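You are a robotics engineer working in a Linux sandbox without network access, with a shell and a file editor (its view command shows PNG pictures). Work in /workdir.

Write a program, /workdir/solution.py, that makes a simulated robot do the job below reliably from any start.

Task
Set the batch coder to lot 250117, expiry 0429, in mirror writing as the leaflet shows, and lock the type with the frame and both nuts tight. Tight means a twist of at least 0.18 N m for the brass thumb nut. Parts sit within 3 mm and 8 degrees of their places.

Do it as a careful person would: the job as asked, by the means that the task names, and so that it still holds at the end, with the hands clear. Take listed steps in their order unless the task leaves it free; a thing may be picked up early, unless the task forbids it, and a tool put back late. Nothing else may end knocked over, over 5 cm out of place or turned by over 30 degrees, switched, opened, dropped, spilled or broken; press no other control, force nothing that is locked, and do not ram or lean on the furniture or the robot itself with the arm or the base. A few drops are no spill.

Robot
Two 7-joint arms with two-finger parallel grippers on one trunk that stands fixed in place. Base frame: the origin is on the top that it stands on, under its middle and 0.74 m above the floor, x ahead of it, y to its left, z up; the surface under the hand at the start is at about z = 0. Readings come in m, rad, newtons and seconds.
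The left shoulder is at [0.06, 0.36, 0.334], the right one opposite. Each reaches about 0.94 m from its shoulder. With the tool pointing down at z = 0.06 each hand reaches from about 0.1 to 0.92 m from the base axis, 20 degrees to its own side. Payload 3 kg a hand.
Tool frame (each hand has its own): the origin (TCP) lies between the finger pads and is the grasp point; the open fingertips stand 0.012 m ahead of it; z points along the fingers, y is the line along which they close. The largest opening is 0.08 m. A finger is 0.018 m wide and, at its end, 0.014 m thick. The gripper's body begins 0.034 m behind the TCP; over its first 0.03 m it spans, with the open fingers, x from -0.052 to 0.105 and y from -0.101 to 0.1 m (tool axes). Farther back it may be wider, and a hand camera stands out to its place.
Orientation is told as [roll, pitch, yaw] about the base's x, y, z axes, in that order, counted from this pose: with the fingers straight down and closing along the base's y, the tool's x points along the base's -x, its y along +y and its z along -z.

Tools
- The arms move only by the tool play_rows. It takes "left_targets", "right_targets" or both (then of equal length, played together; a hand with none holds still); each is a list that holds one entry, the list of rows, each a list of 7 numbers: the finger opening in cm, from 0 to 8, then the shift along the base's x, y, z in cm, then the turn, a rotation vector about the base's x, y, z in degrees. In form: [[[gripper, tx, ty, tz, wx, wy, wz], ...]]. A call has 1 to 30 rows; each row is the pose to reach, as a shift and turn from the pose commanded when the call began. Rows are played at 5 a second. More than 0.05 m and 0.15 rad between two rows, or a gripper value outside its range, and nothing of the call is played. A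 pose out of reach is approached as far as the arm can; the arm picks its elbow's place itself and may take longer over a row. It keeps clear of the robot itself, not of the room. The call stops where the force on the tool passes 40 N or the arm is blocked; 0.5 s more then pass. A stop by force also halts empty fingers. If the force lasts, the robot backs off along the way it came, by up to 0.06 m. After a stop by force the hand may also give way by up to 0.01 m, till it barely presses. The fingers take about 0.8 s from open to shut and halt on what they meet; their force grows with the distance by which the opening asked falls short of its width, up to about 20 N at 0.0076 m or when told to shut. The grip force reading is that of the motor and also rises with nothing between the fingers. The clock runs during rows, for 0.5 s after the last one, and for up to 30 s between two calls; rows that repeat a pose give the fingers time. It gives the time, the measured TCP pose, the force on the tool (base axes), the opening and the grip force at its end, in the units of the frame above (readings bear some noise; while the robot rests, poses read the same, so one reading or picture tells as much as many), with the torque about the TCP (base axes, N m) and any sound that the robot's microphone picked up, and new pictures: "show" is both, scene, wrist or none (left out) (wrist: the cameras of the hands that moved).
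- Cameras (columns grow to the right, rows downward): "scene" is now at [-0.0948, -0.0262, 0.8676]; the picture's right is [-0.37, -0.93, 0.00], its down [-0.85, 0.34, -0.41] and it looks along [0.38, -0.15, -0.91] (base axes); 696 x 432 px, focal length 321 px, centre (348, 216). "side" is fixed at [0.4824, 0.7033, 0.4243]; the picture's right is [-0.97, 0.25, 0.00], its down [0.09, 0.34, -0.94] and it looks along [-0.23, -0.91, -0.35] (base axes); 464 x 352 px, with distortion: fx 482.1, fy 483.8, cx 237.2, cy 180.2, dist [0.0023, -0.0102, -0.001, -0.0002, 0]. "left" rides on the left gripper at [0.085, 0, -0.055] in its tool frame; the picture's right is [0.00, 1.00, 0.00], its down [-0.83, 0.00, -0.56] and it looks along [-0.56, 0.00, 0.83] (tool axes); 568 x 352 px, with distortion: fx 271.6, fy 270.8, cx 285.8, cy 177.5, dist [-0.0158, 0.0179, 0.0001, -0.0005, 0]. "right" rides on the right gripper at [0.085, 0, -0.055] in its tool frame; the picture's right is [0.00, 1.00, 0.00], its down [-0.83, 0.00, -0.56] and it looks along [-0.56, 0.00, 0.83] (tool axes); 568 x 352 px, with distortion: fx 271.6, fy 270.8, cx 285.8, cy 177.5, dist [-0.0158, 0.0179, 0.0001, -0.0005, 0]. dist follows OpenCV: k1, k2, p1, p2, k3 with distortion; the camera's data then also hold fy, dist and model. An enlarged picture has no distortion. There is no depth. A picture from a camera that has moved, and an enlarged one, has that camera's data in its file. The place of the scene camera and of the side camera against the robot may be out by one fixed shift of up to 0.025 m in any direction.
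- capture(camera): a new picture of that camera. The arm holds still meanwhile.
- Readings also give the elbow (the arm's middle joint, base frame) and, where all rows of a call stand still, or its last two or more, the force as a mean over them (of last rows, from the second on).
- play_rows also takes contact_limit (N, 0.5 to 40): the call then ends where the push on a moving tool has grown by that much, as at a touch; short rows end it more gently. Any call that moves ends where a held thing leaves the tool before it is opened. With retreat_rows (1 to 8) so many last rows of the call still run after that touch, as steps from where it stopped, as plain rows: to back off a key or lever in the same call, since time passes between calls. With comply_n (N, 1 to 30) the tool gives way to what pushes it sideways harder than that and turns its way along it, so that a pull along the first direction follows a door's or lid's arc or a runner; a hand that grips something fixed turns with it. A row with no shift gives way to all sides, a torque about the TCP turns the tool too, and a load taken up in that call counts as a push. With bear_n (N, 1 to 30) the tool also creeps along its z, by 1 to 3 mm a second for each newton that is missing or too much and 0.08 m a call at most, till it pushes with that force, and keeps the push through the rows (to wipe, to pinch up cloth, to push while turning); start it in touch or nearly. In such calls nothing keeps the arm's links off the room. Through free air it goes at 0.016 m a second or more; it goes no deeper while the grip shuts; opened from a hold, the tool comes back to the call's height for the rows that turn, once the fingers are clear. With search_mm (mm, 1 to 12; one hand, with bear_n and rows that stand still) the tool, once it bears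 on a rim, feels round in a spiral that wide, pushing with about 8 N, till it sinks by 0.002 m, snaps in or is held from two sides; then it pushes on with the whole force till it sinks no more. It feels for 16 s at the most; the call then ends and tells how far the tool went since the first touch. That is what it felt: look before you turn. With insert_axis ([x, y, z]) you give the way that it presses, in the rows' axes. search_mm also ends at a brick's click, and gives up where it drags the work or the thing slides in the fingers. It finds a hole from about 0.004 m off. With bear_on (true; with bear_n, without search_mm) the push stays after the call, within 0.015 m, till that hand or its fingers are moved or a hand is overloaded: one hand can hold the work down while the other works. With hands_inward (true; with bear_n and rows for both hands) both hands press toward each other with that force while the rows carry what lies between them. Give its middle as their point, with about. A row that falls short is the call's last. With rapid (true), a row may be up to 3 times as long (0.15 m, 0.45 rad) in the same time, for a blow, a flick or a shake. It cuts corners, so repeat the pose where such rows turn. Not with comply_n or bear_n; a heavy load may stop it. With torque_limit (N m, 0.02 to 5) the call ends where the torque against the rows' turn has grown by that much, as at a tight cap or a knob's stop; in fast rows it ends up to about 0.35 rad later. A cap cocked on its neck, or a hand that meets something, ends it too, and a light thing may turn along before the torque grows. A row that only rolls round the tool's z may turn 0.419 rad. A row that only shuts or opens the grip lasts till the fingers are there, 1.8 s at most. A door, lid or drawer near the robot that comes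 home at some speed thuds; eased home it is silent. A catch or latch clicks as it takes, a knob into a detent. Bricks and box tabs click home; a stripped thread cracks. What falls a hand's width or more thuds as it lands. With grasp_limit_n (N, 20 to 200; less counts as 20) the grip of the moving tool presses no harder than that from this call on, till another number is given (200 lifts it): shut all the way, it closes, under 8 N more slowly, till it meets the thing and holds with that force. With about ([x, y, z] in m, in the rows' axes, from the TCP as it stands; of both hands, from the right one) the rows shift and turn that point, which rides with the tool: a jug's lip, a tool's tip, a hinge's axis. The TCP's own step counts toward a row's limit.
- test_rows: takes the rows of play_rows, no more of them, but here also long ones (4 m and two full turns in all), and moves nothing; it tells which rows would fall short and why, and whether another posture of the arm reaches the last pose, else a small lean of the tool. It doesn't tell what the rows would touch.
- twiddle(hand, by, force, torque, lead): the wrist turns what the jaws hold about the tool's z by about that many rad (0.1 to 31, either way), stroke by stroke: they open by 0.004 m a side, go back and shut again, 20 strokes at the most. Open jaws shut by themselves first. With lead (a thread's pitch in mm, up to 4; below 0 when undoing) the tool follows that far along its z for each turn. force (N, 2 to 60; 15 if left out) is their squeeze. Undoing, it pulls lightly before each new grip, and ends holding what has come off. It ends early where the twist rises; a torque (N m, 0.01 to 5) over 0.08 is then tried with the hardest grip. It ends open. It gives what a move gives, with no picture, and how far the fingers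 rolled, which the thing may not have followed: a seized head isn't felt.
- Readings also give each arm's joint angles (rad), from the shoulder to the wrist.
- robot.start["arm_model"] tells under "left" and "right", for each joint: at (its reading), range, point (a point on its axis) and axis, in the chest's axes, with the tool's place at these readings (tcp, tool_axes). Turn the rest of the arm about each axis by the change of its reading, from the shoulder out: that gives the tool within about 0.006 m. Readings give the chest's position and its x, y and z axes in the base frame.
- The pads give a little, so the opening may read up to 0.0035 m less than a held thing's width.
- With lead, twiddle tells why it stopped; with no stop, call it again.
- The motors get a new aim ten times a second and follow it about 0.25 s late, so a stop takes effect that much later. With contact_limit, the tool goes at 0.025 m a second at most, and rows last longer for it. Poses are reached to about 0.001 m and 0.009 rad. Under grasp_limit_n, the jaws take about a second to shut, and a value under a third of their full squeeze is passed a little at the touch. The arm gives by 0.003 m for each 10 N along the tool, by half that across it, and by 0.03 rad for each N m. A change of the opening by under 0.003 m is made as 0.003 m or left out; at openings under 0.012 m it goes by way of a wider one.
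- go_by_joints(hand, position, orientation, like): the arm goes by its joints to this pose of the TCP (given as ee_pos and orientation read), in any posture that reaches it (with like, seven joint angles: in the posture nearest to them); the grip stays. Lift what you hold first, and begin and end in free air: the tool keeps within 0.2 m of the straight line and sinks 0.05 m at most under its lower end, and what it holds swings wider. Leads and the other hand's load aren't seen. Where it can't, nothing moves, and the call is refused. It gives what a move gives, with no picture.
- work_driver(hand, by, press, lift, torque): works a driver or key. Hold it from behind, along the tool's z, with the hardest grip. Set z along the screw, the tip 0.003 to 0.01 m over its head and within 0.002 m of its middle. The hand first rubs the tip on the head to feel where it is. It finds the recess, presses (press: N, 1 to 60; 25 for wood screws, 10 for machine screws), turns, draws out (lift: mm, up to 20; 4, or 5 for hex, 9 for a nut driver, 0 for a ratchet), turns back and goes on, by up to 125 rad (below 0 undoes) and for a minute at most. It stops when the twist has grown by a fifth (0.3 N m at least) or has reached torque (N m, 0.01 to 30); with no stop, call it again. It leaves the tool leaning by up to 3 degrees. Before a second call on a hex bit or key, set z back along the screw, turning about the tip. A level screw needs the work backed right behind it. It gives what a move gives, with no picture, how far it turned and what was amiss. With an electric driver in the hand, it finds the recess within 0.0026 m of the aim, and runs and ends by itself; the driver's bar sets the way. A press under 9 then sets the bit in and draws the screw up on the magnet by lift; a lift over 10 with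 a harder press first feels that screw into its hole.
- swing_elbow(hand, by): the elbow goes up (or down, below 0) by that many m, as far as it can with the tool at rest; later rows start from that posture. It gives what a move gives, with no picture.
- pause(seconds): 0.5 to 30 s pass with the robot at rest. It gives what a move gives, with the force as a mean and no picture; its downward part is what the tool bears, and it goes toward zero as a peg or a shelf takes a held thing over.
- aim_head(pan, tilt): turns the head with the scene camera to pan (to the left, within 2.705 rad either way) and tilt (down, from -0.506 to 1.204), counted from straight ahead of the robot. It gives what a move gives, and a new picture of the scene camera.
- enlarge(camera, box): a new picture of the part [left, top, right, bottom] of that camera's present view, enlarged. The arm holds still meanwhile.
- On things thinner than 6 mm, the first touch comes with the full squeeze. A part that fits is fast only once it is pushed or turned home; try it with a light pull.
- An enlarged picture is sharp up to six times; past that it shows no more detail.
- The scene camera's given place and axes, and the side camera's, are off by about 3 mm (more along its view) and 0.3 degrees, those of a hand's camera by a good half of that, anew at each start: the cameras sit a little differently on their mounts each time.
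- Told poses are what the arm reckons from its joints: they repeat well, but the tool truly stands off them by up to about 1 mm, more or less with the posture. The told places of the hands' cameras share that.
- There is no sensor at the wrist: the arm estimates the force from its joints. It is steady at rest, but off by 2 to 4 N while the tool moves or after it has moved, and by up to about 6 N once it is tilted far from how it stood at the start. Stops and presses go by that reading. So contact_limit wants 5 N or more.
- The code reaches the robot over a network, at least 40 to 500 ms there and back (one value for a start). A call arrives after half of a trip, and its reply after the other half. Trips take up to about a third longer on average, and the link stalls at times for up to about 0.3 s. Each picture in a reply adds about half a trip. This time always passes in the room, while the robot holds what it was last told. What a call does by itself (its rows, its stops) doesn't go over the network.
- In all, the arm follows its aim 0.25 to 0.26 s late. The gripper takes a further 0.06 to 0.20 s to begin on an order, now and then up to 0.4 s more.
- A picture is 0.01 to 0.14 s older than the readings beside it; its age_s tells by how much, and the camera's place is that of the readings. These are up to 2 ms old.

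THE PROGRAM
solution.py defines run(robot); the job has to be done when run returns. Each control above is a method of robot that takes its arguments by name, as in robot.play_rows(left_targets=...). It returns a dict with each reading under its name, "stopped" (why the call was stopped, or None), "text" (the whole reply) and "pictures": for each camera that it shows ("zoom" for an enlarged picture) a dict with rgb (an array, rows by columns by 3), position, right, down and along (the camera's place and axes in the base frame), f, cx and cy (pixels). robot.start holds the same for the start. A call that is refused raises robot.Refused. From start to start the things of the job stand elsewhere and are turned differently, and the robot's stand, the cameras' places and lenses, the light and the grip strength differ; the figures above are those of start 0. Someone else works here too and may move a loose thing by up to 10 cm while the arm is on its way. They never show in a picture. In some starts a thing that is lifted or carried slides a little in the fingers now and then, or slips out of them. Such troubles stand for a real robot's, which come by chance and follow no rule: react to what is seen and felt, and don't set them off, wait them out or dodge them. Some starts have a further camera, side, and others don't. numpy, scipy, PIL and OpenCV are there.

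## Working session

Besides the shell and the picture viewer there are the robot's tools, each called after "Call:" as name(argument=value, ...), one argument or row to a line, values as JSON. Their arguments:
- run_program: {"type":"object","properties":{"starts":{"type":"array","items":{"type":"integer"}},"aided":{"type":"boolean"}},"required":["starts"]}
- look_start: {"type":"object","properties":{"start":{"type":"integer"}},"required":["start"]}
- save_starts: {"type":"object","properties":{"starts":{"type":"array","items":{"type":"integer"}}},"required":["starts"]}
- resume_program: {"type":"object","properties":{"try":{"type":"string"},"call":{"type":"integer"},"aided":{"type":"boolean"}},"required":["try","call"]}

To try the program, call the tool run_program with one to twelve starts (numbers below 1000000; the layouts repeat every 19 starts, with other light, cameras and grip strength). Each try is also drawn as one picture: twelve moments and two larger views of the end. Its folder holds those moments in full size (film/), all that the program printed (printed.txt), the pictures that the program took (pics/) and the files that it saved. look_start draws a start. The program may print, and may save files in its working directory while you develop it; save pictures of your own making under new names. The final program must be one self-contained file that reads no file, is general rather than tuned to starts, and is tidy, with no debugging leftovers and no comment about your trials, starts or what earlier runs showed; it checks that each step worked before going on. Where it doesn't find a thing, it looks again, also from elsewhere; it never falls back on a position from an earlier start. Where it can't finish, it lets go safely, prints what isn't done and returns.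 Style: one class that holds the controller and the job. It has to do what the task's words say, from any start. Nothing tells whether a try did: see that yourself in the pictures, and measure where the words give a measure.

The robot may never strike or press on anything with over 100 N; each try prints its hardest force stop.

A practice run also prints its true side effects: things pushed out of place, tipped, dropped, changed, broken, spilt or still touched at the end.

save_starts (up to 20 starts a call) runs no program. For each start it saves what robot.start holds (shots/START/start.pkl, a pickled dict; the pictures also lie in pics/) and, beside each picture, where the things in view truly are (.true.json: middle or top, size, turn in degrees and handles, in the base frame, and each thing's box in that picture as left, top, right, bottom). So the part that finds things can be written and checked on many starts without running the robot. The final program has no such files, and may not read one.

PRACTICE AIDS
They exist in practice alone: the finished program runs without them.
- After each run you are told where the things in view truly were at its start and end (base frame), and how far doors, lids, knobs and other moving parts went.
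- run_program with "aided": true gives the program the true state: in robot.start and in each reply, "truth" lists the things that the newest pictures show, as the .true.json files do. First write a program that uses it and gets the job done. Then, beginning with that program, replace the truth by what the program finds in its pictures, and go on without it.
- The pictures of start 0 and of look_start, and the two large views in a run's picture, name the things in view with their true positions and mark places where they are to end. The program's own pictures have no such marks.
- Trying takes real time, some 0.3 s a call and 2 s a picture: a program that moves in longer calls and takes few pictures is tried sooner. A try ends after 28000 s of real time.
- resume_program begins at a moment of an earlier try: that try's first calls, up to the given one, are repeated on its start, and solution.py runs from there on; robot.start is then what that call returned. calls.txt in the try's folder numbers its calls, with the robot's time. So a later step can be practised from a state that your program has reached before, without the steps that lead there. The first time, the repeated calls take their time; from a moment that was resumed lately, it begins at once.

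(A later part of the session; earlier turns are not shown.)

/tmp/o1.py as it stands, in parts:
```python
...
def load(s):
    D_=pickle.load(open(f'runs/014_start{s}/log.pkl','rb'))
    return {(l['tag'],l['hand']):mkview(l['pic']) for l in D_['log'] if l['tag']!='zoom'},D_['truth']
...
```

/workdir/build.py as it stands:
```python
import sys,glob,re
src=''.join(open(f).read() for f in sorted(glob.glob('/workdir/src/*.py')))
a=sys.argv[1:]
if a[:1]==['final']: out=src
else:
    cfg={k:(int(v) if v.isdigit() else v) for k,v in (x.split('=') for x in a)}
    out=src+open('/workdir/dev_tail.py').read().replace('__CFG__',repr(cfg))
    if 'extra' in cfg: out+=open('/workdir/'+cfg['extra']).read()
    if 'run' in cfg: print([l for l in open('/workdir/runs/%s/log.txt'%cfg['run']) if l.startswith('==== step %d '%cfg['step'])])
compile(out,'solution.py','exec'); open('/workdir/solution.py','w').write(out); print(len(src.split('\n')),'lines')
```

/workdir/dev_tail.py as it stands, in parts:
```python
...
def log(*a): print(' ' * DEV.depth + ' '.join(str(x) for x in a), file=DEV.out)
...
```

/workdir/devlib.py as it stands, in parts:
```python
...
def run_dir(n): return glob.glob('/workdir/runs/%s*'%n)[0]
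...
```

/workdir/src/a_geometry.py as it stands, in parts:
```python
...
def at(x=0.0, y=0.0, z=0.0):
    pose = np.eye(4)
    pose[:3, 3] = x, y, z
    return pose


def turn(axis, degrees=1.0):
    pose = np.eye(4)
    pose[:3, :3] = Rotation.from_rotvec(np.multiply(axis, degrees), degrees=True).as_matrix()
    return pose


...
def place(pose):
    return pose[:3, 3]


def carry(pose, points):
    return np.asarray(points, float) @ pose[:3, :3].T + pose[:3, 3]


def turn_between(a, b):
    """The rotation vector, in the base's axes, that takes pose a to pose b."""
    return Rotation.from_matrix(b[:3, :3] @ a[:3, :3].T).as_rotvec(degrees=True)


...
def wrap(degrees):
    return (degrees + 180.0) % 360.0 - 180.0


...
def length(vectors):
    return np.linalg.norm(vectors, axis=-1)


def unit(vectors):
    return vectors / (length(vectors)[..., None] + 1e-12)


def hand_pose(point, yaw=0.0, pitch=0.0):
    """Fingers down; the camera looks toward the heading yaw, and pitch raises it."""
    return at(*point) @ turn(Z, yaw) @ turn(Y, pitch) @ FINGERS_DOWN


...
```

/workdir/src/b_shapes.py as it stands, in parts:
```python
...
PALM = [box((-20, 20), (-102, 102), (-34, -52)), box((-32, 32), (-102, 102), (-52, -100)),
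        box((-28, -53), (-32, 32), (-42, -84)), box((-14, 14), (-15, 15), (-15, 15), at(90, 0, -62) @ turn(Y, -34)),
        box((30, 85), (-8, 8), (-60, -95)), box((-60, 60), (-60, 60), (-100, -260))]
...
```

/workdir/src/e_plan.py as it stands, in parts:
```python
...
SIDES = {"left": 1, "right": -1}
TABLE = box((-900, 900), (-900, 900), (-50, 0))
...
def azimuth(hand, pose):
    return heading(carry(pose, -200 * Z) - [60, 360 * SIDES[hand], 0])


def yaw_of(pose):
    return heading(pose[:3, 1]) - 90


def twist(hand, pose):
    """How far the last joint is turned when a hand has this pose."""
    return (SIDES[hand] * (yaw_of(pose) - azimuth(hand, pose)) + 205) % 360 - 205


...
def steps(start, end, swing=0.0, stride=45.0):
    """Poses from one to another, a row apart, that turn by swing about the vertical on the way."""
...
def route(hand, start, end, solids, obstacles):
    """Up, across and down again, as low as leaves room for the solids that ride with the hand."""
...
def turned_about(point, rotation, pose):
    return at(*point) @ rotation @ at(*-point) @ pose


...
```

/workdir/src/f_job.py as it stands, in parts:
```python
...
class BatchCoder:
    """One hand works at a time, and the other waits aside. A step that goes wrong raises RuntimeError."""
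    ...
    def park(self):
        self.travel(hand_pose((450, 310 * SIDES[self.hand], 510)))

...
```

```bash
cd /workdir && grep -h 'test\|stopped\|leant' runs/017_start14/log.txt | cut -c1-220; grep 'by=' runs/017_start14/log.txt | head -2 | cut -c1-300
cat > /tmp/arm.py <<'E'
import sys; sys.path.insert(0,'/workdir')
from devlib import *
st=pickle.load(open('/workdir/shots/14/start.pkl','rb'))
def model(h):
    m=st['arm_model'][h]; c=np.array(st['chest position'])*1000
    T=at(*(np.array(m['tcp'])*1000+c)); T[:3,:3]=Rotation.from_matrix(np.array(m['tool_axes']).T).as_matrix()
    return Record(at=np.array(m['at']),lim=np.array(m['range']),point=np.array(m['point'])*1000+c,axis=unit(np.array(m['axis'])),tool=T)
def fk(m,q):
    T=np.eye(4); P=[];A=[]
    for k in range(7):
        P.append(carry(T,m.point[k])); A.append(T[:3,:3]@m.axis[k])
        T=T@at(*m.point[k])@turn(m.axis[k],np.degrees(q[k]-m.at[k]))@at(*-m.point[k])
    return T@m.tool,np.array(P),np.array(A)
def step(m,q,goal,W=np.ones(7),bias=None,it=2):
    for i in range(it):
        T,P,A=fk(m,q); J=np.vstack([np.cross(A,place(T)-P).T/1000,A.T])
        e=np.r_[(place(goal)-place(T))/1000,np.radians(turn_between(T,goal))]
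        Ji=(J*W).T@np.linalg.inv((J*W)@J.T+1e-6*np.eye(6))
        q=q+Ji@e
        if bias is not None and i==0: q=q+(np.eye(7)-Ji@J)@bias(q)
    return q
def rowpose(T,r): return at(*np.array(r[1:4])*10)@turned_about(place(T),turn(r[4:7]),T)
def data(run):
    L=pickle.load(open(run_dir(run)+'/joints.pkl','rb')); out=[]
    for a,b in zip(L,L[1:]):
        h=b[2]; out.append((b[0],b[1],h,np.array(a[3][h+'_joint angles']),np.array(b[3][h+'_joint angles']),b[4].get(h+'_targets',[[]])[0],b[3]))
    return out
if __name__=='__main__':
    M={h:model(h) for h in SIDES}
    for n,name,h,q0,q1,rows,r in data('017'):
        m=M[h]; T=fk(m,q0)[0]; q=q0
        for row in rows: q=step(m,q,rowpose(T,row))
        if n<72 or name!='play_rows': print(n,name[:4],len(rows),q1,'pred d',(q-q1)[:3],'elbow',(np.array(r[h+'_elbow'])*1000).round(),'err',length(fk(m,q)[1][3]-np.array(r[h+'_elbow'])*1000).round())
E
python3 /tmp/arm.py
```

```text
.64 130.5 l 0 hand=left by=0.3 [449.6 310.2 510.4] [0.2 0.  0.1] F [-0.7, 0.6, -0.8] Tz -0.2 w 79.9 0.0 q3 0.3 q7 -1  ['left hand out of reach, approached as far as the arm can: row 1']
.70 141.5 l 0 hand=left by=0.3 [ 432.3 -241.9  121.1] [  -0.3  -25.1 -112.3] F [2.3, -1.6, 0.6] Tz -0.14 w 79.9 0.1 q3 0.4 q7 -72  ['left hand out of reach, approached as far as the arm can: row 1']
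2 play 9 [ 0.05 -0.51  0.06  2.12  0.03  1.53  0.1 ] pred d [-0.  0.  0.] elbow [-22. 360. 650.] err 0.0
4 play 17 [0.49 0.54 0.44 2.04 0.03 1.36 0.33] pred d [-0.01  0.    0.01] elbow [244. 222. 566.] err 2.0
6 play 16 [ 0.61  0.39  0.55  2.23 -0.36  0.61  0.04] pred d [-0.  0.  0.] elbow [187. 219. 599.] err 1.0
8 play 16 [-0.05  0.02  0.06  2.71  0.    0.4   0.27] pred d [-0.02 -0.    0.02] elbow [150. 359. 648.] err 0.0
10 play 18 [ 0.78  0.54  0.44  1.94 -0.33  0.74  1.51] pred d [-0.03 -0.    0.03] elbow [196. 177. 568.] err 4.0
12 play 20 [-0.23  0.09  1.28  2.74 -0.24  0.38 -1.07] pred d [ 0.07 -0.01 -0.06] elbow [129. 295. 647.] err 5.0
13 play 5 [-0.84  0.17  1.8   2.84 -0.49  0.37 -1.33] pred d [-0.98 -0.12  1.09] elbow [144. 334. 648.] err 57.0
15 play 20 [-2.14  0.72  2.57  2.26 -0.36  1.52  0.3 ] pred d [-0.   -0.    0.01] elbow [ 13. 517. 617.] err 2.0
16 play 4 [-2.2   0.65  2.57  2.1  -0.33  1.6   0.46] pred d [-0. -0. -0.] elbow [ 17. 495. 628.] err 1.0
18 play 20 [-1.47 -0.12  2.4   2.51 -0.44  0.77 -0.81] pred d [-0.04  0.01  0.04] elbow [106. 258. 641.] err 3.0
19 play 3 [-1.45 -0.2   2.42  2.5  -0.45  0.69 -0.86] pred d [-0.01  0.    0.01] elbow [ 99. 231. 631.] err 2.0
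21 play 20 [-1.46 -0.83  2.49  1.51  0.62  1.34 -2.98] pred d [-0.48  0.13  0.63] elbow [ 79.  79. 500.] err 88.0
22 play 4 [-1.52 -0.99  2.5   1.2   0.62  1.57 -3.07] pred d [-0.03  0.02  0.06] elbow [ 96.  57. 452.] err 7.0
24 play 20 [-0.7  -0.83  1.81  2.7   0.84  0.52 -2.06] pred d [-0.    0.02 -0.  ] elbow [-78. 141. 533.] err 7.0
25 play 9 [-1.   -0.94  1.86  2.71  0.4   0.66 -1.4 ] pred d [ 0.07 -0.25  0.02] elbow [-19.  91. 502.] err 85.0
27 play 19 [-1.66 -0.86  1.78  2.48  0.85  1.22 -0.73] pred d [-0.   -0.01 -0.  ] elbow [161. 116. 526.] err 2.0
29 play 20 [-1.25 -0.53  2.03  2.44  0.68  0.58 -2.04] pred d [-0.01  0.    0.01] elbow [ 71. 156. 589.] err 2.0
30 play 8 [-1.5  -0.52  2.31  2.2   0.63  0.67 -2.63] pred d [0. 0. 0.] elbow [106. 151. 581.] err 1.0
32 play 20 [-0.84 -0.81  0.81  2.25  0.56  1.52 -0.78] pred d [ 0.02  0.02 -0.01] elbow [-24. 179. 593.] err 6.0
33 play 6 [-1.05 -0.83  0.74  2.08  0.53  1.71 -0.41] pred d [ 0.01  0.01 -0.01] elbow [ 13. 166. 593.] err 4.0
35 play 17 [-1.92 -0.64  1.9   2.37  1.14  1.54  0.21] pred d [-0.02  0.02  0.02] elbow [205. 190. 572.] err 8.0
37 play 20 [-1.41 -0.86  2.19  1.8   0.81  1.1  -0.33] pred d [0.01 0.   0.  ] elbow [ 82.  82. 504.] err 2.0
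38 play 6 [-1.45 -0.93  2.28  1.62  0.82  0.99 -0.59] pred d [-0.01  0.    0.01] elbow [ 87.  69. 481.] err 1.0
40 play 20 [-1.29 -0.78  2.36  1.95  0.21  0.47 -2.03] pred d [ 0. -0. -0.] elbow [ 44.  90. 518.] err 1.0
41 play 2 [-1.29 -0.78  2.36  1.94  0.21  0.47 -2.03] pred d [ 0.  0. -0.] elbow [ 44.  90. 518.] err 1.0
43 play 20 [-1.25 -0.93  2.22  1.65  0.84  1.05 -0.3 ] pred d [-0. -0. -0.] elbow [ 33.  71. 484.] err 1.0
44 play 4 [-1.21 -0.93  2.2   1.68  0.87  1.   -0.07] pred d [ 0.01 -0.01 -0.01] elbow [ 23.  73. 484.] err 3.0
46 play 16 [-1.28 -0.84  2.16  1.9   0.38  1.03 -1.18] pred d [-0.01  0.01  0.01] elbow [ 49.  85. 509.] err 4.0
48 play 20 [-0.92 -0.75  0.69  2.1   0.45  1.66 -0.33] pred d [ 0.01  0.01 -0.  ] elbow [ -1. 194. 609.] err 4.0
49 play 1 [-0.92 -0.75  0.69  2.1   0.45  1.66 -0.33] pred d [0. 0. 0.] elbow [ -1. 195. 609.] err 0.0
51 play 20 [-0.28  0.5   1.04  2.15 -0.14  0.67 -1.3 ] pred d [-0.03  0.02  0.03] elbow [259. 344. 592.] err 8.0
52 play 7 [ 0.08  0.98  0.89  1.65 -0.36  0.96 -1.69] pred d [-0.  0.  0.] elbow [345. 273. 468.] err 0.0
54 play 20 [ 0.02  0.09  0.46  2.72 -0.14  0.34 -0.16] pred d [-0.01  0.    0.01] elbow [163. 322. 642.] err 0.0
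55 play 1 [ 0.02  0.09  0.46  2.72 -0.14  0.34 -0.16] pred d [0. 0. 0.] elbow [163. 322. 642.] err 1.0
57 play 14 [ 0.16 -0.1   0.57  2.9   0.18  0.33  1.1 ] pred d [-0. -0.  0.] elbow [ 90. 310. 655.] err 0.0
59 play 17 [ 0.28  0.43  0.46  2.3  -1.43  0.12  1.24] pred d [ 0.01 -0.   -0.01] elbow [241. 269. 591.] err 2.0
61 play 16 [ 0.73  1.07  0.75  1.26 -0.46  1.82  0.36] pred d [ 0.01 -0.   -0.01] elbow [250. 114. 434.] err 2.0
63 play 19 [-0.45 -0.57  0.42  2.11  0.22  1.56 -0.1 ] pred d [-0.06 -0.02  0.04] elbow [-22. 282. 640.] err 10.0
64 swin 0 [-0.27 -0.54  0.29  2.12  0.14  1.54 -0.02] pred d [-0.18 -0.03  0.13] elbow [-24. 312. 646.] err 30.0
66 play 20 [ 0.27 -0.05  0.84  2.65 -0.4   0.8  -0.65] pred d [-0.07 -0.01  0.07] elbow [ 82. 290. 652.] err 4.0
67 play 4 [ 0.34  0.19  0.84  2.58 -0.78  0.81 -0.47] pred d [-0.02 -0.    0.02] elbow [148. 264. 634.] err 1.0
69 play 13 [ 0.21  0.93  0.86  1.74 -0.48  0.56 -0.81] pred d [ 0.01 -0.01 -0.01] elbow [327. 240. 479.] err 3.0
70 swin 0 [ 0.6   0.72  0.42  1.75  0.23  0.52 -1.25] pred d [-0.39  0.22  0.44] elbow [259. 183. 523.] err 99.0
75 swin 0 [ 0.63  0.29  0.12  2.35 -0.03  1.29  0.03] pred d [0. 0. 0.] elbow [190. 253. 614.] err 1.0
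80 swin 0 [ 0.27 -0.51 -0.11  2.12 -0.05  1.53  0.18] pred d [0. 0. 0.] elbow [-17. 391. 650.] err 0.0
87 swin 0 [ 1.42  0.37 -0.48  2.29  0.72  1.28  0.28] pred d [ 0.14  0.03 -0.15] elbow [126. 187. 603.] err 19.0
92 swin 0 [ 0.55  0.16 -0.52  2.55  0.56  1.2   0.24] pred d [ 0.42  0.08 -0.41] elbow [184. 332. 635.] err 35.0
99 swin 0 [-0.04 -0.51  0.12  2.12  0.06  1.53  0.07] pred d [-1.07 -0.35  0.64] elbow [-24. 347. 649.] err 208.0
104 swin 0 [-1.41 -0.51  2.58  2.05  0.99  0.89  0.93] pred d [ 0.09 -0.03 -0.11] elbow [ 70. 140. 575.] err 16.0
110 swin 0 [-1.88 -0.52  2.85  2.03  0.25  0.63 -2.06] pred d [ 0.34 -0.1  -0.35] elbow [151. 153. 570.] err 59.0
116 swin 0 [-2.59  0.54  2.83  2.12 -0.16  1.55  0.29] pred d [ 0.39  0.1  -0.26] elbow [ -8. 431. 645.] err 70.0
122 swin 0 [ 0.94  0.67  0.14  1.66 -0.21  1.25 -0.16] pred d [-0.18  0.03  0.21] elbow [205. 143. 530.] err 31.0
```

```bash
cd /workdir && cat > /tmp/t5.py <<'E'
import sys; sys.path.insert(0,'/tmp')
from arm import *
m=model('right')
for q0 in ([-0.3,-0.71,0.02,2.34,0.01,1.51,-0.29],[0.63,-0.91,-0.56,2.32,-0.45,1.66,0.23]):
    q=np.array(q0); T=fk(m,q)[0]
    way=route('right',T,hand_pose((282.4,294.3,89),-33.4),PALM,[TABLE])
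    for k,p in enumerate(way[:20]):
        q=step(m,q,p)
        if k%4==3: print(k,q,fk(m,q)[1][3].round())
    print()
E
python3 /tmp/t5.py
cat > x1.py <<'E'
import sys; sys.path.insert(0,'/tmp')
import arm
def exp(self):
    rng=np.random.default_rng(1); m=arm.model('left')
    self.park(); self.hand='left'; self.aim=self.pose(); self.park()
    for k in range(14):
        pose=hand_pose((450,310,510)) if k%2 else hand_pose((rng.uniform(350,470),rng.uniform(-150,300),rng.uniform(200,300)),rng.uniform(-150,20),0)
        az=azimuth('left',pose); q=np.array([-np.radians(az),-.2,0,2.2,0,1.1,np.radians(twist('left',pose))])
        for p in steps(arm.fk(m,q)[0],pose): q=arm.step(m,q,p)
        self.readings=self.robot.go_by_joints(hand='left',position=(place(pose)/1000).tolist(),orientation=[0,0,float(np.radians(wrap(yaw_of(pose))))],like=q.tolist()); self.aim=self.pose()
        log('like',q,'got',np.array(self.readings['left_joint angles']),(arm.fk(m,q)[1][3]-np.array(self.readings['left_elbow'])*1000).round())
    for by in (-0.01,0.02,-0.02,-0.02,0.01,0.01,0.3,-0.005,0.3,0.3):
        self.readings=self.robot.swing_elbow(hand='left',by=by); log('swing',by,np.array(self.readings['left_joint angles']),self.readings['left_elbow'],self.readings['t'])
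BatchCoder.run=exp
E
python3 build.py extra=x1.py
```

```text
3 [-0.25 -0.81  0.16  2.5   0.11  1.45 -0.1 ] [-104. -304.  611.]
7 [-0.12 -0.85  0.5   2.65  0.38  1.29  0.29] [-122. -298.  598.]
11 [-0.12 -0.6   0.94  2.58  0.56  1.03  0.71] [ -69. -277.  622.]
15 [-0.89 -0.32  1.96  2.29  0.43  0.77  1.2 ] [  39. -212.  624.]
19 [-1.23 -0.81  2.34  1.75  0.72  0.9   1.34] [ 26. -87. 510.]

3 [ 0.64 -0.92 -0.46  2.48 -0.37  1.54  0.43] [ -83. -513.  585.]
7 [ 0.76 -0.76 -0.25  2.67 -0.19  1.24  0.83] [ -41. -485.  618.]
11 [ 0.91 -0.36 -0.07  2.61 -0.03  0.9   1.17] [  44. -390.  659.]
15 [ 1.01  0.12  0.07  2.31 -0.01  0.72  1.51] [ 120. -255.  637.]
19 [ 1.15  0.61  0.08  1.79 -0.06  0.74  1.81] [ 157. -131.  547.]

1323 lines
```

Call:
run_program(
  starts=[14],
)

```text
start 14: the program ran to its end; ended at 50 s after 26 calls; force stops 0; side effects: none; picture: runs/018_start14/film.png
truly, at the start (base frame, m): blue type holder middle [0.32, -0.02, 0.029], turned -90.0 degrees; figure zero type middle [0.429, 0.201, 0.021], turned 47.0 degrees; figure zero type middle [0.484, 0.147, 0.021], turned 131.0 degrees; figure one type middle [0.345, 0.149, 0.021], turned -85.0 degrees; figure one type middle [0.206, 0.298, 0.021], turned 27.0 degrees; figure two type middle [0.28, 0.222, 0.021], turned 77.0 degrees; figure two type middle [0.283, 0.293, 0.021], turned 147.0 degrees; figure four type middle [0.483, -0.168, 0.021], turned -113.0 degrees; figure five type middle [0.418, -0.306, 0.021], turned 99.0 degrees; figure seven type middle [0.274, -0.295, 0.021], turned 87.0 degrees; figure nine type middle [0.246, -0.136, 0.021], turned 115.0 degrees; locking frame middle [0.435, -0.02, 0.019], turned -90.0 degrees; brass thumb nut middle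 [0.396, 0.15, 0.014], turned -90.0 degrees; brass thumb nut middle [0.407, -0.141, 0.014], turned -170.0 degrees; coder leaflet middle [0.625, -0.02, 0.133], turned -90.0 degrees; figure three type middle [0.345, -0.189, 0.021], turned -88.0 degrees
truly, at the end (base frame, m): blue type holder middle [0.32, -0.02, 0.029], turned -90.0 degrees; figure zero type middle [0.429, 0.201, 0.021], turned 47.0 degrees; figure zero type middle [0.484, 0.147, 0.021], turned 131.0 degrees; figure one type middle [0.345, 0.149, 0.021], turned -85.0 degrees; figure one type middle [0.206, 0.298, 0.021], turned 27.0 degrees; figure two type middle [0.28, 0.222, 0.021], turned 77.0 degrees; figure two type middle [0.283, 0.293, 0.021], turned 147.0 degrees; figure four type middle [0.483, -0.168, 0.021], turned -113.0 degrees; figure five type middle [0.418, -0.306, 0.021], turned 99.0 degrees; figure seven type middle [0.274, -0.295, 0.021], turned 87.0 degrees; figure nine type middle [0.246, -0.136, 0.021], turned 115.0 degrees; locking frame middle [0.435, -0.02, 0.019], turned -90.0 degrees; brass thumb nut middle [0.396, 0.15, 0.014], turned -90.0 degrees; brass thumb nut middle [0.407, -0.141, 0.014], turned -170.0 degrees
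```

```bash
cd /workdir && grep -h '^like\|^swing' runs/018_start14/log.txt | cut -c1-220
```

```text
like [ 0.23 -0.38  0.    2.81  0.    0.71  0.43] got [ 0.22 -0.38  0.01  2.81  0.01  0.71  0.41] [1. 1. 0.]
like [ 0.13 -0.51  0.    2.12  0.    1.53  0.13] got [ 0.13 -0.51  0.    2.12  0.    1.53  0.13] [-0.  1.  0.]
like [ 0.77 -0.21  0.    2.44  0.    0.91 -0.63] got [ 0.76 -0.21  0.01  2.44 -0.    0.92 -0.63] [0. 1. 0.]
like [ 0.13 -0.51  0.    2.12  0.    1.53  0.13] got [ 0.12 -0.51  0.    2.12  0.    1.52  0.13] [1. 1. 0.]
like [ 0.95  0.24  0.    1.9   0.    1.   -0.07] got [ 0.92  0.24  0.03  1.9  -0.01  1.   -0.07] [-1. -1. -0.]
like [ 0.13 -0.51  0.    2.12  0.    1.53  0.13] got [ 0.13 -0.51  0.    2.12  0.    1.53  0.13] [-0.  0.  0.]
like [ 0.44 -0.41  0.    2.78  0.    0.77 -0.83] got [ 0.46 -0.4  -0.01  2.78 -0.01  0.77 -0.83] [-3. -1. -0.]
like [ 0.13 -0.51  0.    2.12  0.    1.53  0.13] got [ 0.11 -0.51  0.01  2.12  0.01  1.53  0.12] [-0.  3.  0.]
like [ 0.82 -0.12  0.    2.53  0.    0.73 -1.02] got [ 0.81 -0.12  0.01  2.53  0.    0.73 -1.01] [-1.  1. -0.]
like [ 0.13 -0.51  0.    2.12  0.    1.53  0.13] got [ 0.13 -0.51 -0.    2.12 -0.    1.52  0.13] [ 1. -1.  0.]
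like [0.79 0.08 0.   2.2  0.   0.86 1.08] got [ 0.67  0.08  0.12  2.2  -0.01  0.86  1.09] [-2. -2. -0.]
like [ 0.13 -0.51  0.    2.12  0.    1.53  0.13] got [ 0.12 -0.5   0.    2.12  0.    1.53  0.13] [-1.  0. -1.]
like [ 0.43 -0.2   0.    2.51  0.    0.83 -1.37] got [ 0.44 -0.2  -0.01  2.51 -0.01  0.83 -1.36] [-1. -1.  0.]
like [ 0.13 -0.51  0.    2.12  0.    1.53  0.13] got [ 0.11 -0.51  0.01  2.12  0.01  1.52  0.12] [2. 3. 0.]
swing -0.01 [ 0.58 -0.55 -0.33  2.12 -0.17  1.55  0.3 ] [-0.0079, 0.4359, 0.644] 39.9
swing 0.02 [ 0.27 -0.52 -0.11  2.12 -0.05  1.53  0.18] [-0.0191, 0.3909, 0.6492] 41.1
swing -0.02 [ 0.84 -0.61 -0.5   2.11 -0.28  1.58  0.41] [0.008, 0.4768, 0.634] 42.6
swing -0.02 [ 1.08 -0.71 -0.65  2.1  -0.41  1.63  0.53] [0.0311, 0.5199, 0.6171] 43.8
swing 0.01 [ 1.04 -0.69 -0.62  2.1  -0.38  1.62  0.51] [0.026, 0.5122, 0.621] 44.7
swing 0.01 [ 0.93 -0.64 -0.56  2.11 -0.33  1.59  0.45] [0.0152, 0.492, 0.629] 45.7
swing 0.3 [ 0.53 -0.54 -0.29  2.12 -0.15  1.54  0.28] [-0.0099, 0.429, 0.6459] 47.0
swing -0.005 [ 0.53 -0.54 -0.29  2.12 -0.15  1.54  0.28] [-0.01, 0.429, 0.6451] 47.9
swing 0.3 [ 0.53 -0.54 -0.29  2.12 -0.15  1.54  0.28] [-0.01, 0.429, 0.6451] 48.8
swing 0.3 [ 0.53 -0.54 -0.29  2.12 -0.15  1.54  0.28] [-0.01, 0.429, 0.6451] 49.6
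```

```bash
cd /workdir && wc -l src/*.py && cat src/a_geometry.py src/b_shapes.py
```

```text
  144 src/a_geometry.py
  127 src/b_shapes.py
   99 src/c_fit.py
  213 src/d_find.py
  151 src/e_plan.py
  588 src/f_job.py
 1322 total
"""Sets the batch coder to lot 250117, expiry 0429, and locks the type with the frame and both nuts.

Lengths are in mm and angles in degrees, except where the robot is spoken to. A pose is a 4 x 4 matrix.
"""
import itertools
from types import SimpleNamespace as Record

import cv2
import numpy as np
from scipy.optimize import least_squares
from scipy.spatial.transform import Rotation

LOT, EXPIRY = "250117", "0429"
TIGHT = 0.18  # N m

# ---------------------------------------------------------------- poses and boxes

X, Y, Z = np.eye(3)
FINGERS_DOWN = np.diag([-1.0, 1.0, -1.0, 1.0])


def at(x=0.0, y=0.0, z=0.0):
    pose = np.eye(4)
    pose[:3, 3] = x, y, z
    return pose


def turn(axis, degrees=1.0):
    pose = np.eye(4)
    pose[:3, :3] = Rotation.from_rotvec(np.multiply(axis, degrees), degrees=True).as_matrix()
    return pose


def inverse(pose):
    return np.linalg.inv(pose)


def place(pose):
    return pose[:3, 3]


def carry(pose, points):
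    return np.asarray(points, float) @ pose[:3, :3].T + pose[:3, 3]


def turn_between(a, b):
    """The rotation vector, in the base's axes, that takes pose a to pose b."""
    return Rotation.from_matrix(b[:3, :3] @ a[:3, :3].T).as_rotvec(degrees=True)


def six(pose):
    """A pose as its shift and its rotation vector."""
    return np.r_[place(pose), turn_between(np.eye(4), pose)]


def from_six(numbers):
    return at(*numbers[:3]) @ turn(numbers[3:6])


def heading(vector):
    return np.degrees(np.arctan2(vector[1], vector[0]))


def wrap(degrees):
    return (degrees + 180.0) % 360.0 - 180.0


def lean(pose):
    """The angle between a pose's z and the vertical."""
    return np.degrees(np.arccos(np.clip(pose[2, 2], -1, 1)))


def level(pose):
    return at(*place(pose)) @ turn(Z, heading(pose[:3, 0]))


def length(vectors):
    return np.linalg.norm(vectors, axis=-1)


def unit(vectors):
    return vectors / (length(vectors)[..., None] + 1e-12)


def hand_pose(point, yaw=0.0, pitch=0.0):
    """Fingers down; the camera looks toward the heading yaw, and pitch raises it."""
    return at(*point) @ turn(Z, yaw) @ turn(Y, pitch) @ FINGERS_DOWN


def box(xs, ys, zs, pose=np.eye(4)):
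    """A box is its middle's pose and its half sides."""
    spans = np.array([xs, ys, zs], float)
    return pose @ at(*spans.mean(1)), np.abs(spans[:, 1] - spans[:, 0]) / 2


def posed(pose, boxes, grow=0.0):
    return [(pose @ middle, half + grow) for middle, half in boxes]


def corners(solid):
    middle, half = solid
    return carry(middle, np.array(list(itertools.product((-1, 1), repeat=3))) * half)


def top_of(solid):
    middle, half = solid
    return middle[2, 3] + np.abs(middle[2, :3]) @ half


def distance(points, solid):
    middle, half = solid
    return length(np.maximum(np.abs(carry(inverse(middle), points)) - half, 0))


def hidden(eye, points, boxes, reach=1.0):
    """Which lines from the eye to the points (reach times as long) pass through one of the boxes."""
    result = np.zeros(len(points), bool)
    for middle, half in boxes:
        origin = (eye - place(middle)) @ middle[:3, :3]
        way = (points - eye) @ middle[:3, :3] + 1e-9
        near, far = (-half - origin) / way, (half - origin) / way
        enter, leave = np.minimum(near, far).max(1), np.maximum(near, far).min(1)
        result |= (enter < leave) & (enter < reach) & (leave > 0)
    return result


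def clearance(first, second):
    """The least gap between two lists of boxes, by their separating axes; below 0 where they overlap."""
    if not first or not second:
        return np.inf
    (pose_a, half_a), (pose_b, half_b) = (map(np.array, zip(*boxes)) for boxes in (first, second))
    offset = pose_b[None, :, :3, 3] - pose_a[:, None, :3, 3]
    rough = length(offset) - length(half_a)[:, None] - length(half_b)[None]
    i, j = np.nonzero(rough < 30)
    if not len(i):
        return rough.min()
    axes_a, axes_b = pose_a[i, :3, :3].swapaxes(1, 2), pose_b[j, :3, :3].swapaxes(1, 2)
    crossed = unit(np.cross(axes_a[:, :, None], axes_b[:, None]).reshape(-1, 9, 3))
    axes = np.concatenate([axes_a, axes_b, crossed], 1)
    gaps = np.abs(np.einsum("nkc,nc->nk", axes, offset[i, j]))
    for sides, half in ((axes_a, half_a[i]), (axes_b, half_b[j])):
        gaps -= np.einsum("nks,ns->nk", np.abs(np.einsum("nkc,nsc->nks", axes, sides)), half)
    gaps[length(axes) < 0.99] = -np.inf
    return min(gaps.max(1).min(), 30.0)


# ---------------------------------------------------------------- the hand and the parts

TIP = 12.0  # how far the fingertips stand ahead of the tool's origin
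PALM = [box((-20, 20), (-102, 102), (-34, -52)), box((-32, 32), (-102, 102), (-52, -100)),
        box((-28, -53), (-32, 32), (-42, -84)), box((-14, 14), (-15, 15), (-15, 15), at(90, 0, -62) @ turn(Y, -34)),
        box((30, 85), (-8, 8), (-60, -95)), box((-60, 60), (-60, 60), (-100, -260))]


def fingers(opening):
    boxes = []
    for side in (-1, 1):
        def across(inner, outer):
            return side * (opening / 2 + inner), side * (opening / 2 + outer)
        boxes += [box((-9, 9), across(0, 14), (-6, TIP - 3)), box((-6.5, 6.5), across(0, 14), (TIP - 3, TIP)),
                  box((-10, 10), across(9, 20), (-6, -15)), box((-11, 11), across(9, 26), (-15, -34))]
    return boxes


WARM, BRASS, COOL, BLUE, LIGHT = np.float32([[1, 0, -1], [0.7, 0.4, -0.95], [-1, 0, 1], [0, 0.3, 0.7], [1 / 3] * 3])


def edge_points(start, end, first_face, second_face, colour, spacing):
    """Rows of [point, direction, the normals of the two faces that meet there, the colour that falls off there]."""
    start, end = np.array(start, float), np.array(end, float)
    count = max(3, int(length(end - start) / spacing))
    margin = min(0.2, 1.2 / length(end - start))
    return [[start + share * (end - start), unit(end - start), first_face, second_face, colour]
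            for share in np.linspace(margin, 1 - margin, count)]


def box_edges(solid, rounding, colour, spacing=1.2):
    middle, half = solid
    half, rows = half - rounding, []
    for along, first, second in ((X, Y, Z), (Y, Z, X), (Z, X, Y)):
        for a, b in itertools.product((-1, 1), repeat=2):
            centre = place(middle) + (a * first + b * second) * half
            rows += edge_points(centre - along * half, centre + along * half, a * first, b * second, colour, spacing)
    return rows


def rim_edges(x, y, wide, deep, colour, hole=False, spacing=2.0):
    """The edges of a rectangular top face at z = 0, or of a hole in it."""
    rows, half = [], np.array([wide, deep, 0]) / 2
    for out, along in ((X, Y), (-X, Y), (Y, X), (-Y, X)):
        centre = np.array([x, y, 0]) + out * half
        rows += edge_points(centre - along * half, centre + along * half, Z, -out if hole else out, colour, spacing)
    return rows


def circle_edges(radius, z, face, colour, hole=False):
    rows = []
    for angle in np.linspace(0, 2 * np.pi, int(radius * 5), endpoint=False):
        out = np.array([np.cos(angle), np.sin(angle), 0])
        rows.append([out * radius + z * Z, np.cross(Z, out), face, -out if hole else out, colour])
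    return rows


def shape(boxes, outline=(), rims=(), rounding=0.0):
    """Outline edges count where they bound the part in a picture; rims count wherever their top face shows."""
    edges = np.array([*outline, *rims], float)
    return Record(boxes=boxes, edges=edges, is_rim=np.arange(len(edges)) >= len(outline), rounding=rounding)


# A type: origin under its foot, y toward the top of its figure.
TYPE_WIDE, FOOT_LONG, FOOT_HIGH, BODY_LONG, TYPE_HIGH = 13.0, 22.0, 8.8, 17.2, 25.0
TYPE_BOXES = [box((-TYPE_WIDE / 2, TYPE_WIDE / 2), (-FOOT_LONG / 2, FOOT_LONG / 2), (0, FOOT_HIGH)),
              box((-TYPE_WIDE / 2, TYPE_WIDE / 2), (-BODY_LONG / 2, BODY_LONG / 2), (FOOT_HIGH - 2, TYPE_HIGH))]
TYPE = shape(TYPE_BOXES, outline=[row for solid in TYPE_BOXES for row in box_edges(solid, 0.8, WARM)], rounding=0.8)

# The holder: origin in the middle of its top, y toward the lot row. Mirror writing runs from +x to -x.
HOLDER_HIGH, POCKET_DEEP, POCKET_PITCH, ROW_Y, STUD_X, STUD_HIGH = 24.0, 8.0, 17.0, 16.0, 69.0, 17.5
POCKETS = [Record(figure=figure, pose=at(((len(text) - 1) / 2 - k) * POCKET_PITCH, y, -POCKET_DEEP))
           for text, y in ((LOT, ROW_Y), (EXPIRY, -ROW_Y)) for k, figure in enumerate(text)]
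STUDS = [box((x - 3, x + 3), (-3, 3), (0, STUD_HIGH)) for x in (-STUD_X, STUD_X)]
HOLDER = shape([box((-90, 90), (-42, 42), (-HOLDER_HIGH, 0))] + STUDS,
               rims=rim_edges(0, 0, 180, 84, COOL) + [row for pocket in POCKETS for row in rim_edges(
                   *place(pocket.pose)[:2], 13.8, 22.8, BLUE, hole=True, spacing=1.5)])

# The frame: origin in the middle of its top, y toward the long window.
FRAME_WIDE, FRAME_THICK = 58.0, 5.0
FRAME_HOLES = [(0, ROW_Y, 100, 18.2), (0, -ROW_Y, 66, 18.2), (STUD_X, 0, 6.9, 6.9), (-STUD_X, 0, 6.9, 6.9)]
FRAME = shape([box((-83, 83), (-FRAME_WIDE / 2, FRAME_WIDE / 2), (-FRAME_THICK, 0))],
              rims=rim_edges(0, 0, 166, FRAME_WIDE, LIGHT) + [
                  row for hole in FRAME_HOLES for row in rim_edges(*hole, LIGHT, hole=True)])

# A nut: origin in the middle of its top.
NUT_RADIUS, NUT_HIGH, KNURL_HIGH = 13.0, 11.0, 8.5
NUT = shape([box((-12.6, 12.6), (-5.2, 5.2), (-NUT_HIGH, 0), turn(Z, yaw)) for yaw in (0, 45, 90, 135)],
            outline=circle_edges(NUT_RADIUS, 0, Z, BRASS) + circle_edges(NUT_RADIUS, -KNURL_HIGH, -Z, BRASS),
            rims=circle_edges(3.3, 0, Z, LIGHT, hole=True))

# The board, known by the rims of its two trays: origin over its middle at their top, x away from the robot.
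BOARD_HIGH, RIM_HIGH = 8.0, 4.5
BOARD = box((-150, 150), (-330, 330), (-RIM_HIGH - BOARD_HIGH, -RIM_HIGH))
RAILS = [box((50, 120), (y - 3, y + 3), (-RIM_HIGH, 3.5)) for y in (-50, 50)]
TRAYS = shape([box(xs, np.add(ys, y), (-RIM_HIGH, 0)) for y in (-216, 216) for xs, ys in (
    ((-102, -97), (-79, 79)), ((27, 32), (-79, 79)), ((-102, 32), (-79, -74)), ((-102, 32), (74, 79)))],
    rims=[row for y in (-216, 216) for row in rim_edges(-35, y, 133.5, 158, WARM, spacing=4.0)
          + rim_edges(-35, y, 125, 150, WARM, hole=True, spacing=4.0)])

# The leaflet leans back behind the board: origin on the table under its lower edge, x away from the robot.
LEAFLET_BEHIND, LEAFLET_FACE = 176.0, at(0, 0, 7) @ turn(Y, -54)
LEAFLET = shape([box((-1, 325), (-222, 222), (-8, 0), LEAFLET_FACE)], rims=[
    [carry(LEAFLET_FACE, point), *(np.array(ways) @ LEAFLET_FACE[:3, :3].T), colour]
    for point, *ways, colour in rim_edges(160, 0, 320, 420, LIGHT, spacing=4.0)])


def oval(x, y, wide, high):
    return [(x + wide * np.cos(angle), y + high * np.sin(angle)) for angle in np.linspace(0, 2 * np.pi, 25)]


# The middle lines of the figures on the types, seen from above.
STROKES = {
    "0": [oval(0, 0, 3.7, 6)],
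    "1": [[(2.6, 3), (-0.6, 6), (-0.6, -6)]],
    "2": [[(3.4, 3.5), (2.3, 5.3), (0, 6), (-2.4, 5.2), (-3.5, 2.8), (-2.8, 0.9), (3.5, -6), (-3.7, -6)]],
    "3": [[(3.1, 4), (2, 5.4), (0, 5.9), (-2.3, 5.1), (-3.2, 3), (-2.3, 0.9), (0, 0), (-2.6, -0.9), (-3.6, -3),
           (-2.6, -5.2), (0, -6.1), (2.3, -5.5), (3.5, -4.2)]],
    "4": [[(-1.8, -6), (-1.9, 6), (3.9, -2.4), (-3.8, -2.3)]],
    "5": [[(-3.2, 6), (2.6, 6), (2.8, 0.4), (0, 1.7), (-2.6, 0.7), (-3.7, -2), (-2.6, -4.9), (0, -6), (2.2, -5.4),
           (3.5, -4)]],
    "7": [[(3.6, 6), (-3.7, 6), (1.1, -6)]],
    "8": [oval(0, 3, 3.1, 2.9), oval(0, -3, 3.7, 3)],
    "9": [oval(0, 2.3, 3.65, 3.6), [(-3.7, 2.3), (-3.7, -2), (-2.7, -4.9), (0, -6.1), (2, -5.7), (3.3, -4.7)]],
}
```

```bash
cd /workdir && cat src/e_plan.py
```

```text
# ---------------------------------------------------------------- ways and grasps

SIDES = {"left": 1, "right": -1}
TABLE = box((-900, 900), (-900, 900), (-50, 0))
ROOM = [TABLE, box((-80, 70), (-45, 45), (0, 900))] + [solid for side in (-1, 1) for solid in (
    box((-100, 125), (290 * side, 430 * side), (0, 330)), box((-900, 900), (600 * side, 700 * side), (0, 900)))]
PAD = 6.0  # how far the middle of the pads stands ahead of the tool's origin
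LOWEST_PITCH = -33  # any lower, and the camera meets the board


def azimuth(hand, pose):
    return heading(carry(pose, -200 * Z) - [60, 360 * SIDES[hand], 0])


def yaw_of(pose):
    return heading(pose[:3, 1]) - 90


def twist(hand, pose):
    """How far the last joint is turned when a hand has this pose."""
    return (SIDES[hand] * (yaw_of(pose) - azimuth(hand, pose)) + 205) % 360 - 205


def effort(hand, pose):
    """A cost for turning the wrist nearly to its end, and for reaching over to the other hand's side."""
    turned = twist(hand, pose)
    return max(0, turned - 100, -188 - turned) / 4 + max(0, -SIDES[hand] * pose[1, 3]) / 100


def steps(start, end, swing=0.0, stride=45.0):
    """Poses from one to another, a row apart, that turn by swing about the vertical on the way."""
    shift, tilt = place(end) - place(start), turn_between(turn(Z, swing) @ start, end)
    count = int(max(length(shift) / stride, (abs(swing) + length(tilt)) / 8)) + 1
    return [at(*share * shift) @ turned_about(
        place(start), turn(Z, swing * (share - 1)) @ turn(tilt, share) @ turn(Z, swing), start)
        for share in np.arange(1, count + 1) / count]


def route(hand, start, end, solids, obstacles):
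    """Up, across and down again, as low as leaves room for the solids that ride with the hand."""
    swing = wrap(azimuth(hand, end) - azimuth(hand, start)) + SIDES[hand] * (twist(hand, end) - twist(hand, start))
    best, best_room = None, -np.inf
    for height in (92, 130, 180, 250, 330):
        first, last = (at(z=max(0, height - pose[2, 3])) @ pose for pose in (start, end))
        shift = at(*place(last) - place(first))
        turned, shifted = inverse(shift) @ last, shift @ first
        for way in (steps(first, last, swing), steps(first, turned, swing) + steps(turned, last),
                    steps(first, shifted) + steps(shifted, last, swing)):
            room = min(clearance(posed(pose, solids), obstacles) for pose in way)
            if room > best_room + 2:
                best, best_room = steps(start, first) + [first] + way + [last] + steps(last, end), room
            if best_room > 10:
                return best
    return best


def as_rows(start, poses, opening):
    rows, last = [], np.zeros(3)
    for pose in poses:
        way = turn_between(start, pose)
        last = way if length(way - last) < 180 else way - 360 * unit(way)
        rows.append([opening / 10, *((place(pose) - place(start)) / 10).tolist(), *last.tolist()])
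    return rows


def has_room(pose, opening, ground, obstacles, margin):
    """Whether a hand can stand there; only its fingers may come near the ground."""
    raised = [solid for solid in obstacles if top_of(solid) > ground + 1]
    return (clearance(posed(pose, fingers(opening)), raised) > margin
            and clearance(posed(pose, PALM), obstacles) > margin + 3)


def turned_about(point, rotation, pose):
    return at(*point) @ rotation @ at(*-point) @ pose


def swung(pose, point, old, new):
    """A pose turned about a point by the least angle that takes one direction to another."""
    return turned_about(point, turn(unit(np.cross(old, new)), np.degrees(np.arccos(min(old @ new, 1)))), pose)


def settled(pose):
    """A pose with its most upright axis set truly upright."""
    up = pose[:3, np.abs(pose[2, :3]).argmax()]
    return swung(pose, place(pose), up * np.sign(up[2]), Z)


def upright_pitch(held):
    """The pitch of the hand at which a held type stands upright."""
    return np.degrees(np.arctan2(held[0, 2], -held[2, 2]))


def holds(thing):
    """The ways to hold a thing: the axis to close along, the point between the pads, the width there, a cost."""
    if thing.part is NUT:
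        return [(carry(turn(Z, yaw), Y), -Z, 2 * NUT_RADIUS, 0) for yaw in range(0, 180, 15)]
    if thing.part is FRAME:
        return [(Y, [x, 0, 0.5], FRAME_WIDE, abs(x) / 10) for x in (0, -15, 15, -28, 28)]
    height, long = {"upright": (23, BODY_LONG), "on its head": (4, FOOT_LONG)}.get(thing.stance, (19.5, BODY_LONG))
    options = [(X, height * Z, TYPE_WIDE, 0), (Y, height * Z, long, 0), (Z, 0.5 * TYPE_HIGH * Z, TYPE_HIGH, 0.5)]
    return [option for option in options if abs(thing.pose[2, :3] @ option[0]) < 0.5]


def use_of(thing, axis, pitch, held):
    """Whether a hand that holds a thing so can fit it, can tilt it toward upright, or can only move it."""
    if thing.part is not TYPE or thing.stance == "upright":
        return "fit" if pitch == 0 and axis is not X else "move"
    toward_foot = abs(upright_pitch(held)) < 65 or thing.stance == "on its head"
    return "tilt" if pitch > 30 and axis is not Z and toward_foot else "move"


def grasps(thing):
    """The poses in which a hand may take a thing. Fingers that close askew on a type turn it straight."""
    pose = settled(thing.pose) if np.abs(thing.pose[2, :3]).max() > 0.998 else thing.pose
    pitches = {"frame": (0,), "nut": (0, -20), "upright": (0, -20)}.get(thing.stance, (46, 40, 20, 0, -20))
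    points = np.vstack([corners(solid) for solid in posed(thing.pose, thing.part.boxes)])
    for (axis, point, width, cost), flip, pitch in itertools.product(holds(thing), (0, 180), pitches):
        point, across = carry(thing.pose, point), pose[:3, :3] @ axis
        tool = hand_pose(point, heading(across) - 90 + flip, pitch) @ at(z=-PAD)
        tips = min(corners(solid)[:, 2].min() for solid in posed(tool, fingers(0)))
        tool = at(z=max(0, thing.ground + 1.3 - tips)) @ tool
        held = inverse(tool) @ swung(pose, point, across, unit(across * [1, 1, 0]))
        use = use_of(thing, axis, pitch, held)
        for skew in (0, -11, 11, -22, 22) if thing.part is TYPE else (0,):
            askew = turned_about(point, turn(Z, skew), tool)
            span = 2 * np.abs((points - point) @ askew[:3, 1]).max()
            for gap, margin, risk in ((6, 3, 0), (2.5, 1, 2)):
                yield Record(use=use, pose=askew, held=held, width=width, span=span, opening=span + 2 * gap,
                             margin=margin, cost=cost + risk + abs(skew) / 8 + abs(pitch - 46 * (use == "tilt")) / 15)


def ranked_grasps(thing, goals, obstacles, hands):
    """The grasps for which there is room, the best first; goals are the poses in which the thing is to be fitted."""
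    options = []
    for grasp, hand in itertools.product(grasps(thing), hands):
        cost, use = grasp.cost + effort(hand, grasp.pose), grasp.use
        if use == "fit":
            extra, goal = min(((effort(hand, goal @ inverse(grasp.held)), goal) for goal in goals), key=lambda o: o[0])
            options.append(Record(**{**vars(grasp), "hand": hand, "cost": cost + extra, "goal": goal}))
        if use != "fit" or thing.part is TYPE:
            use = "move" if use == "fit" else use
            options.append(Record(**{**vars(grasp), "hand": hand, "cost": cost + 4.5 * (use == "move"), "use": use}))
    return (grasp for grasp in sorted(options, key=lambda grasp: grasp.cost)
            if has_room(grasp.pose, grasp.opening, thing.ground, obstacles, grasp.margin))


def stroke_yaws(stud):
    """The hand's yaws, on the holder, between which the fingers pass the types as they turn a nut."""
    return (80, -8) if stud[0] < 0 else (8, -80)
```

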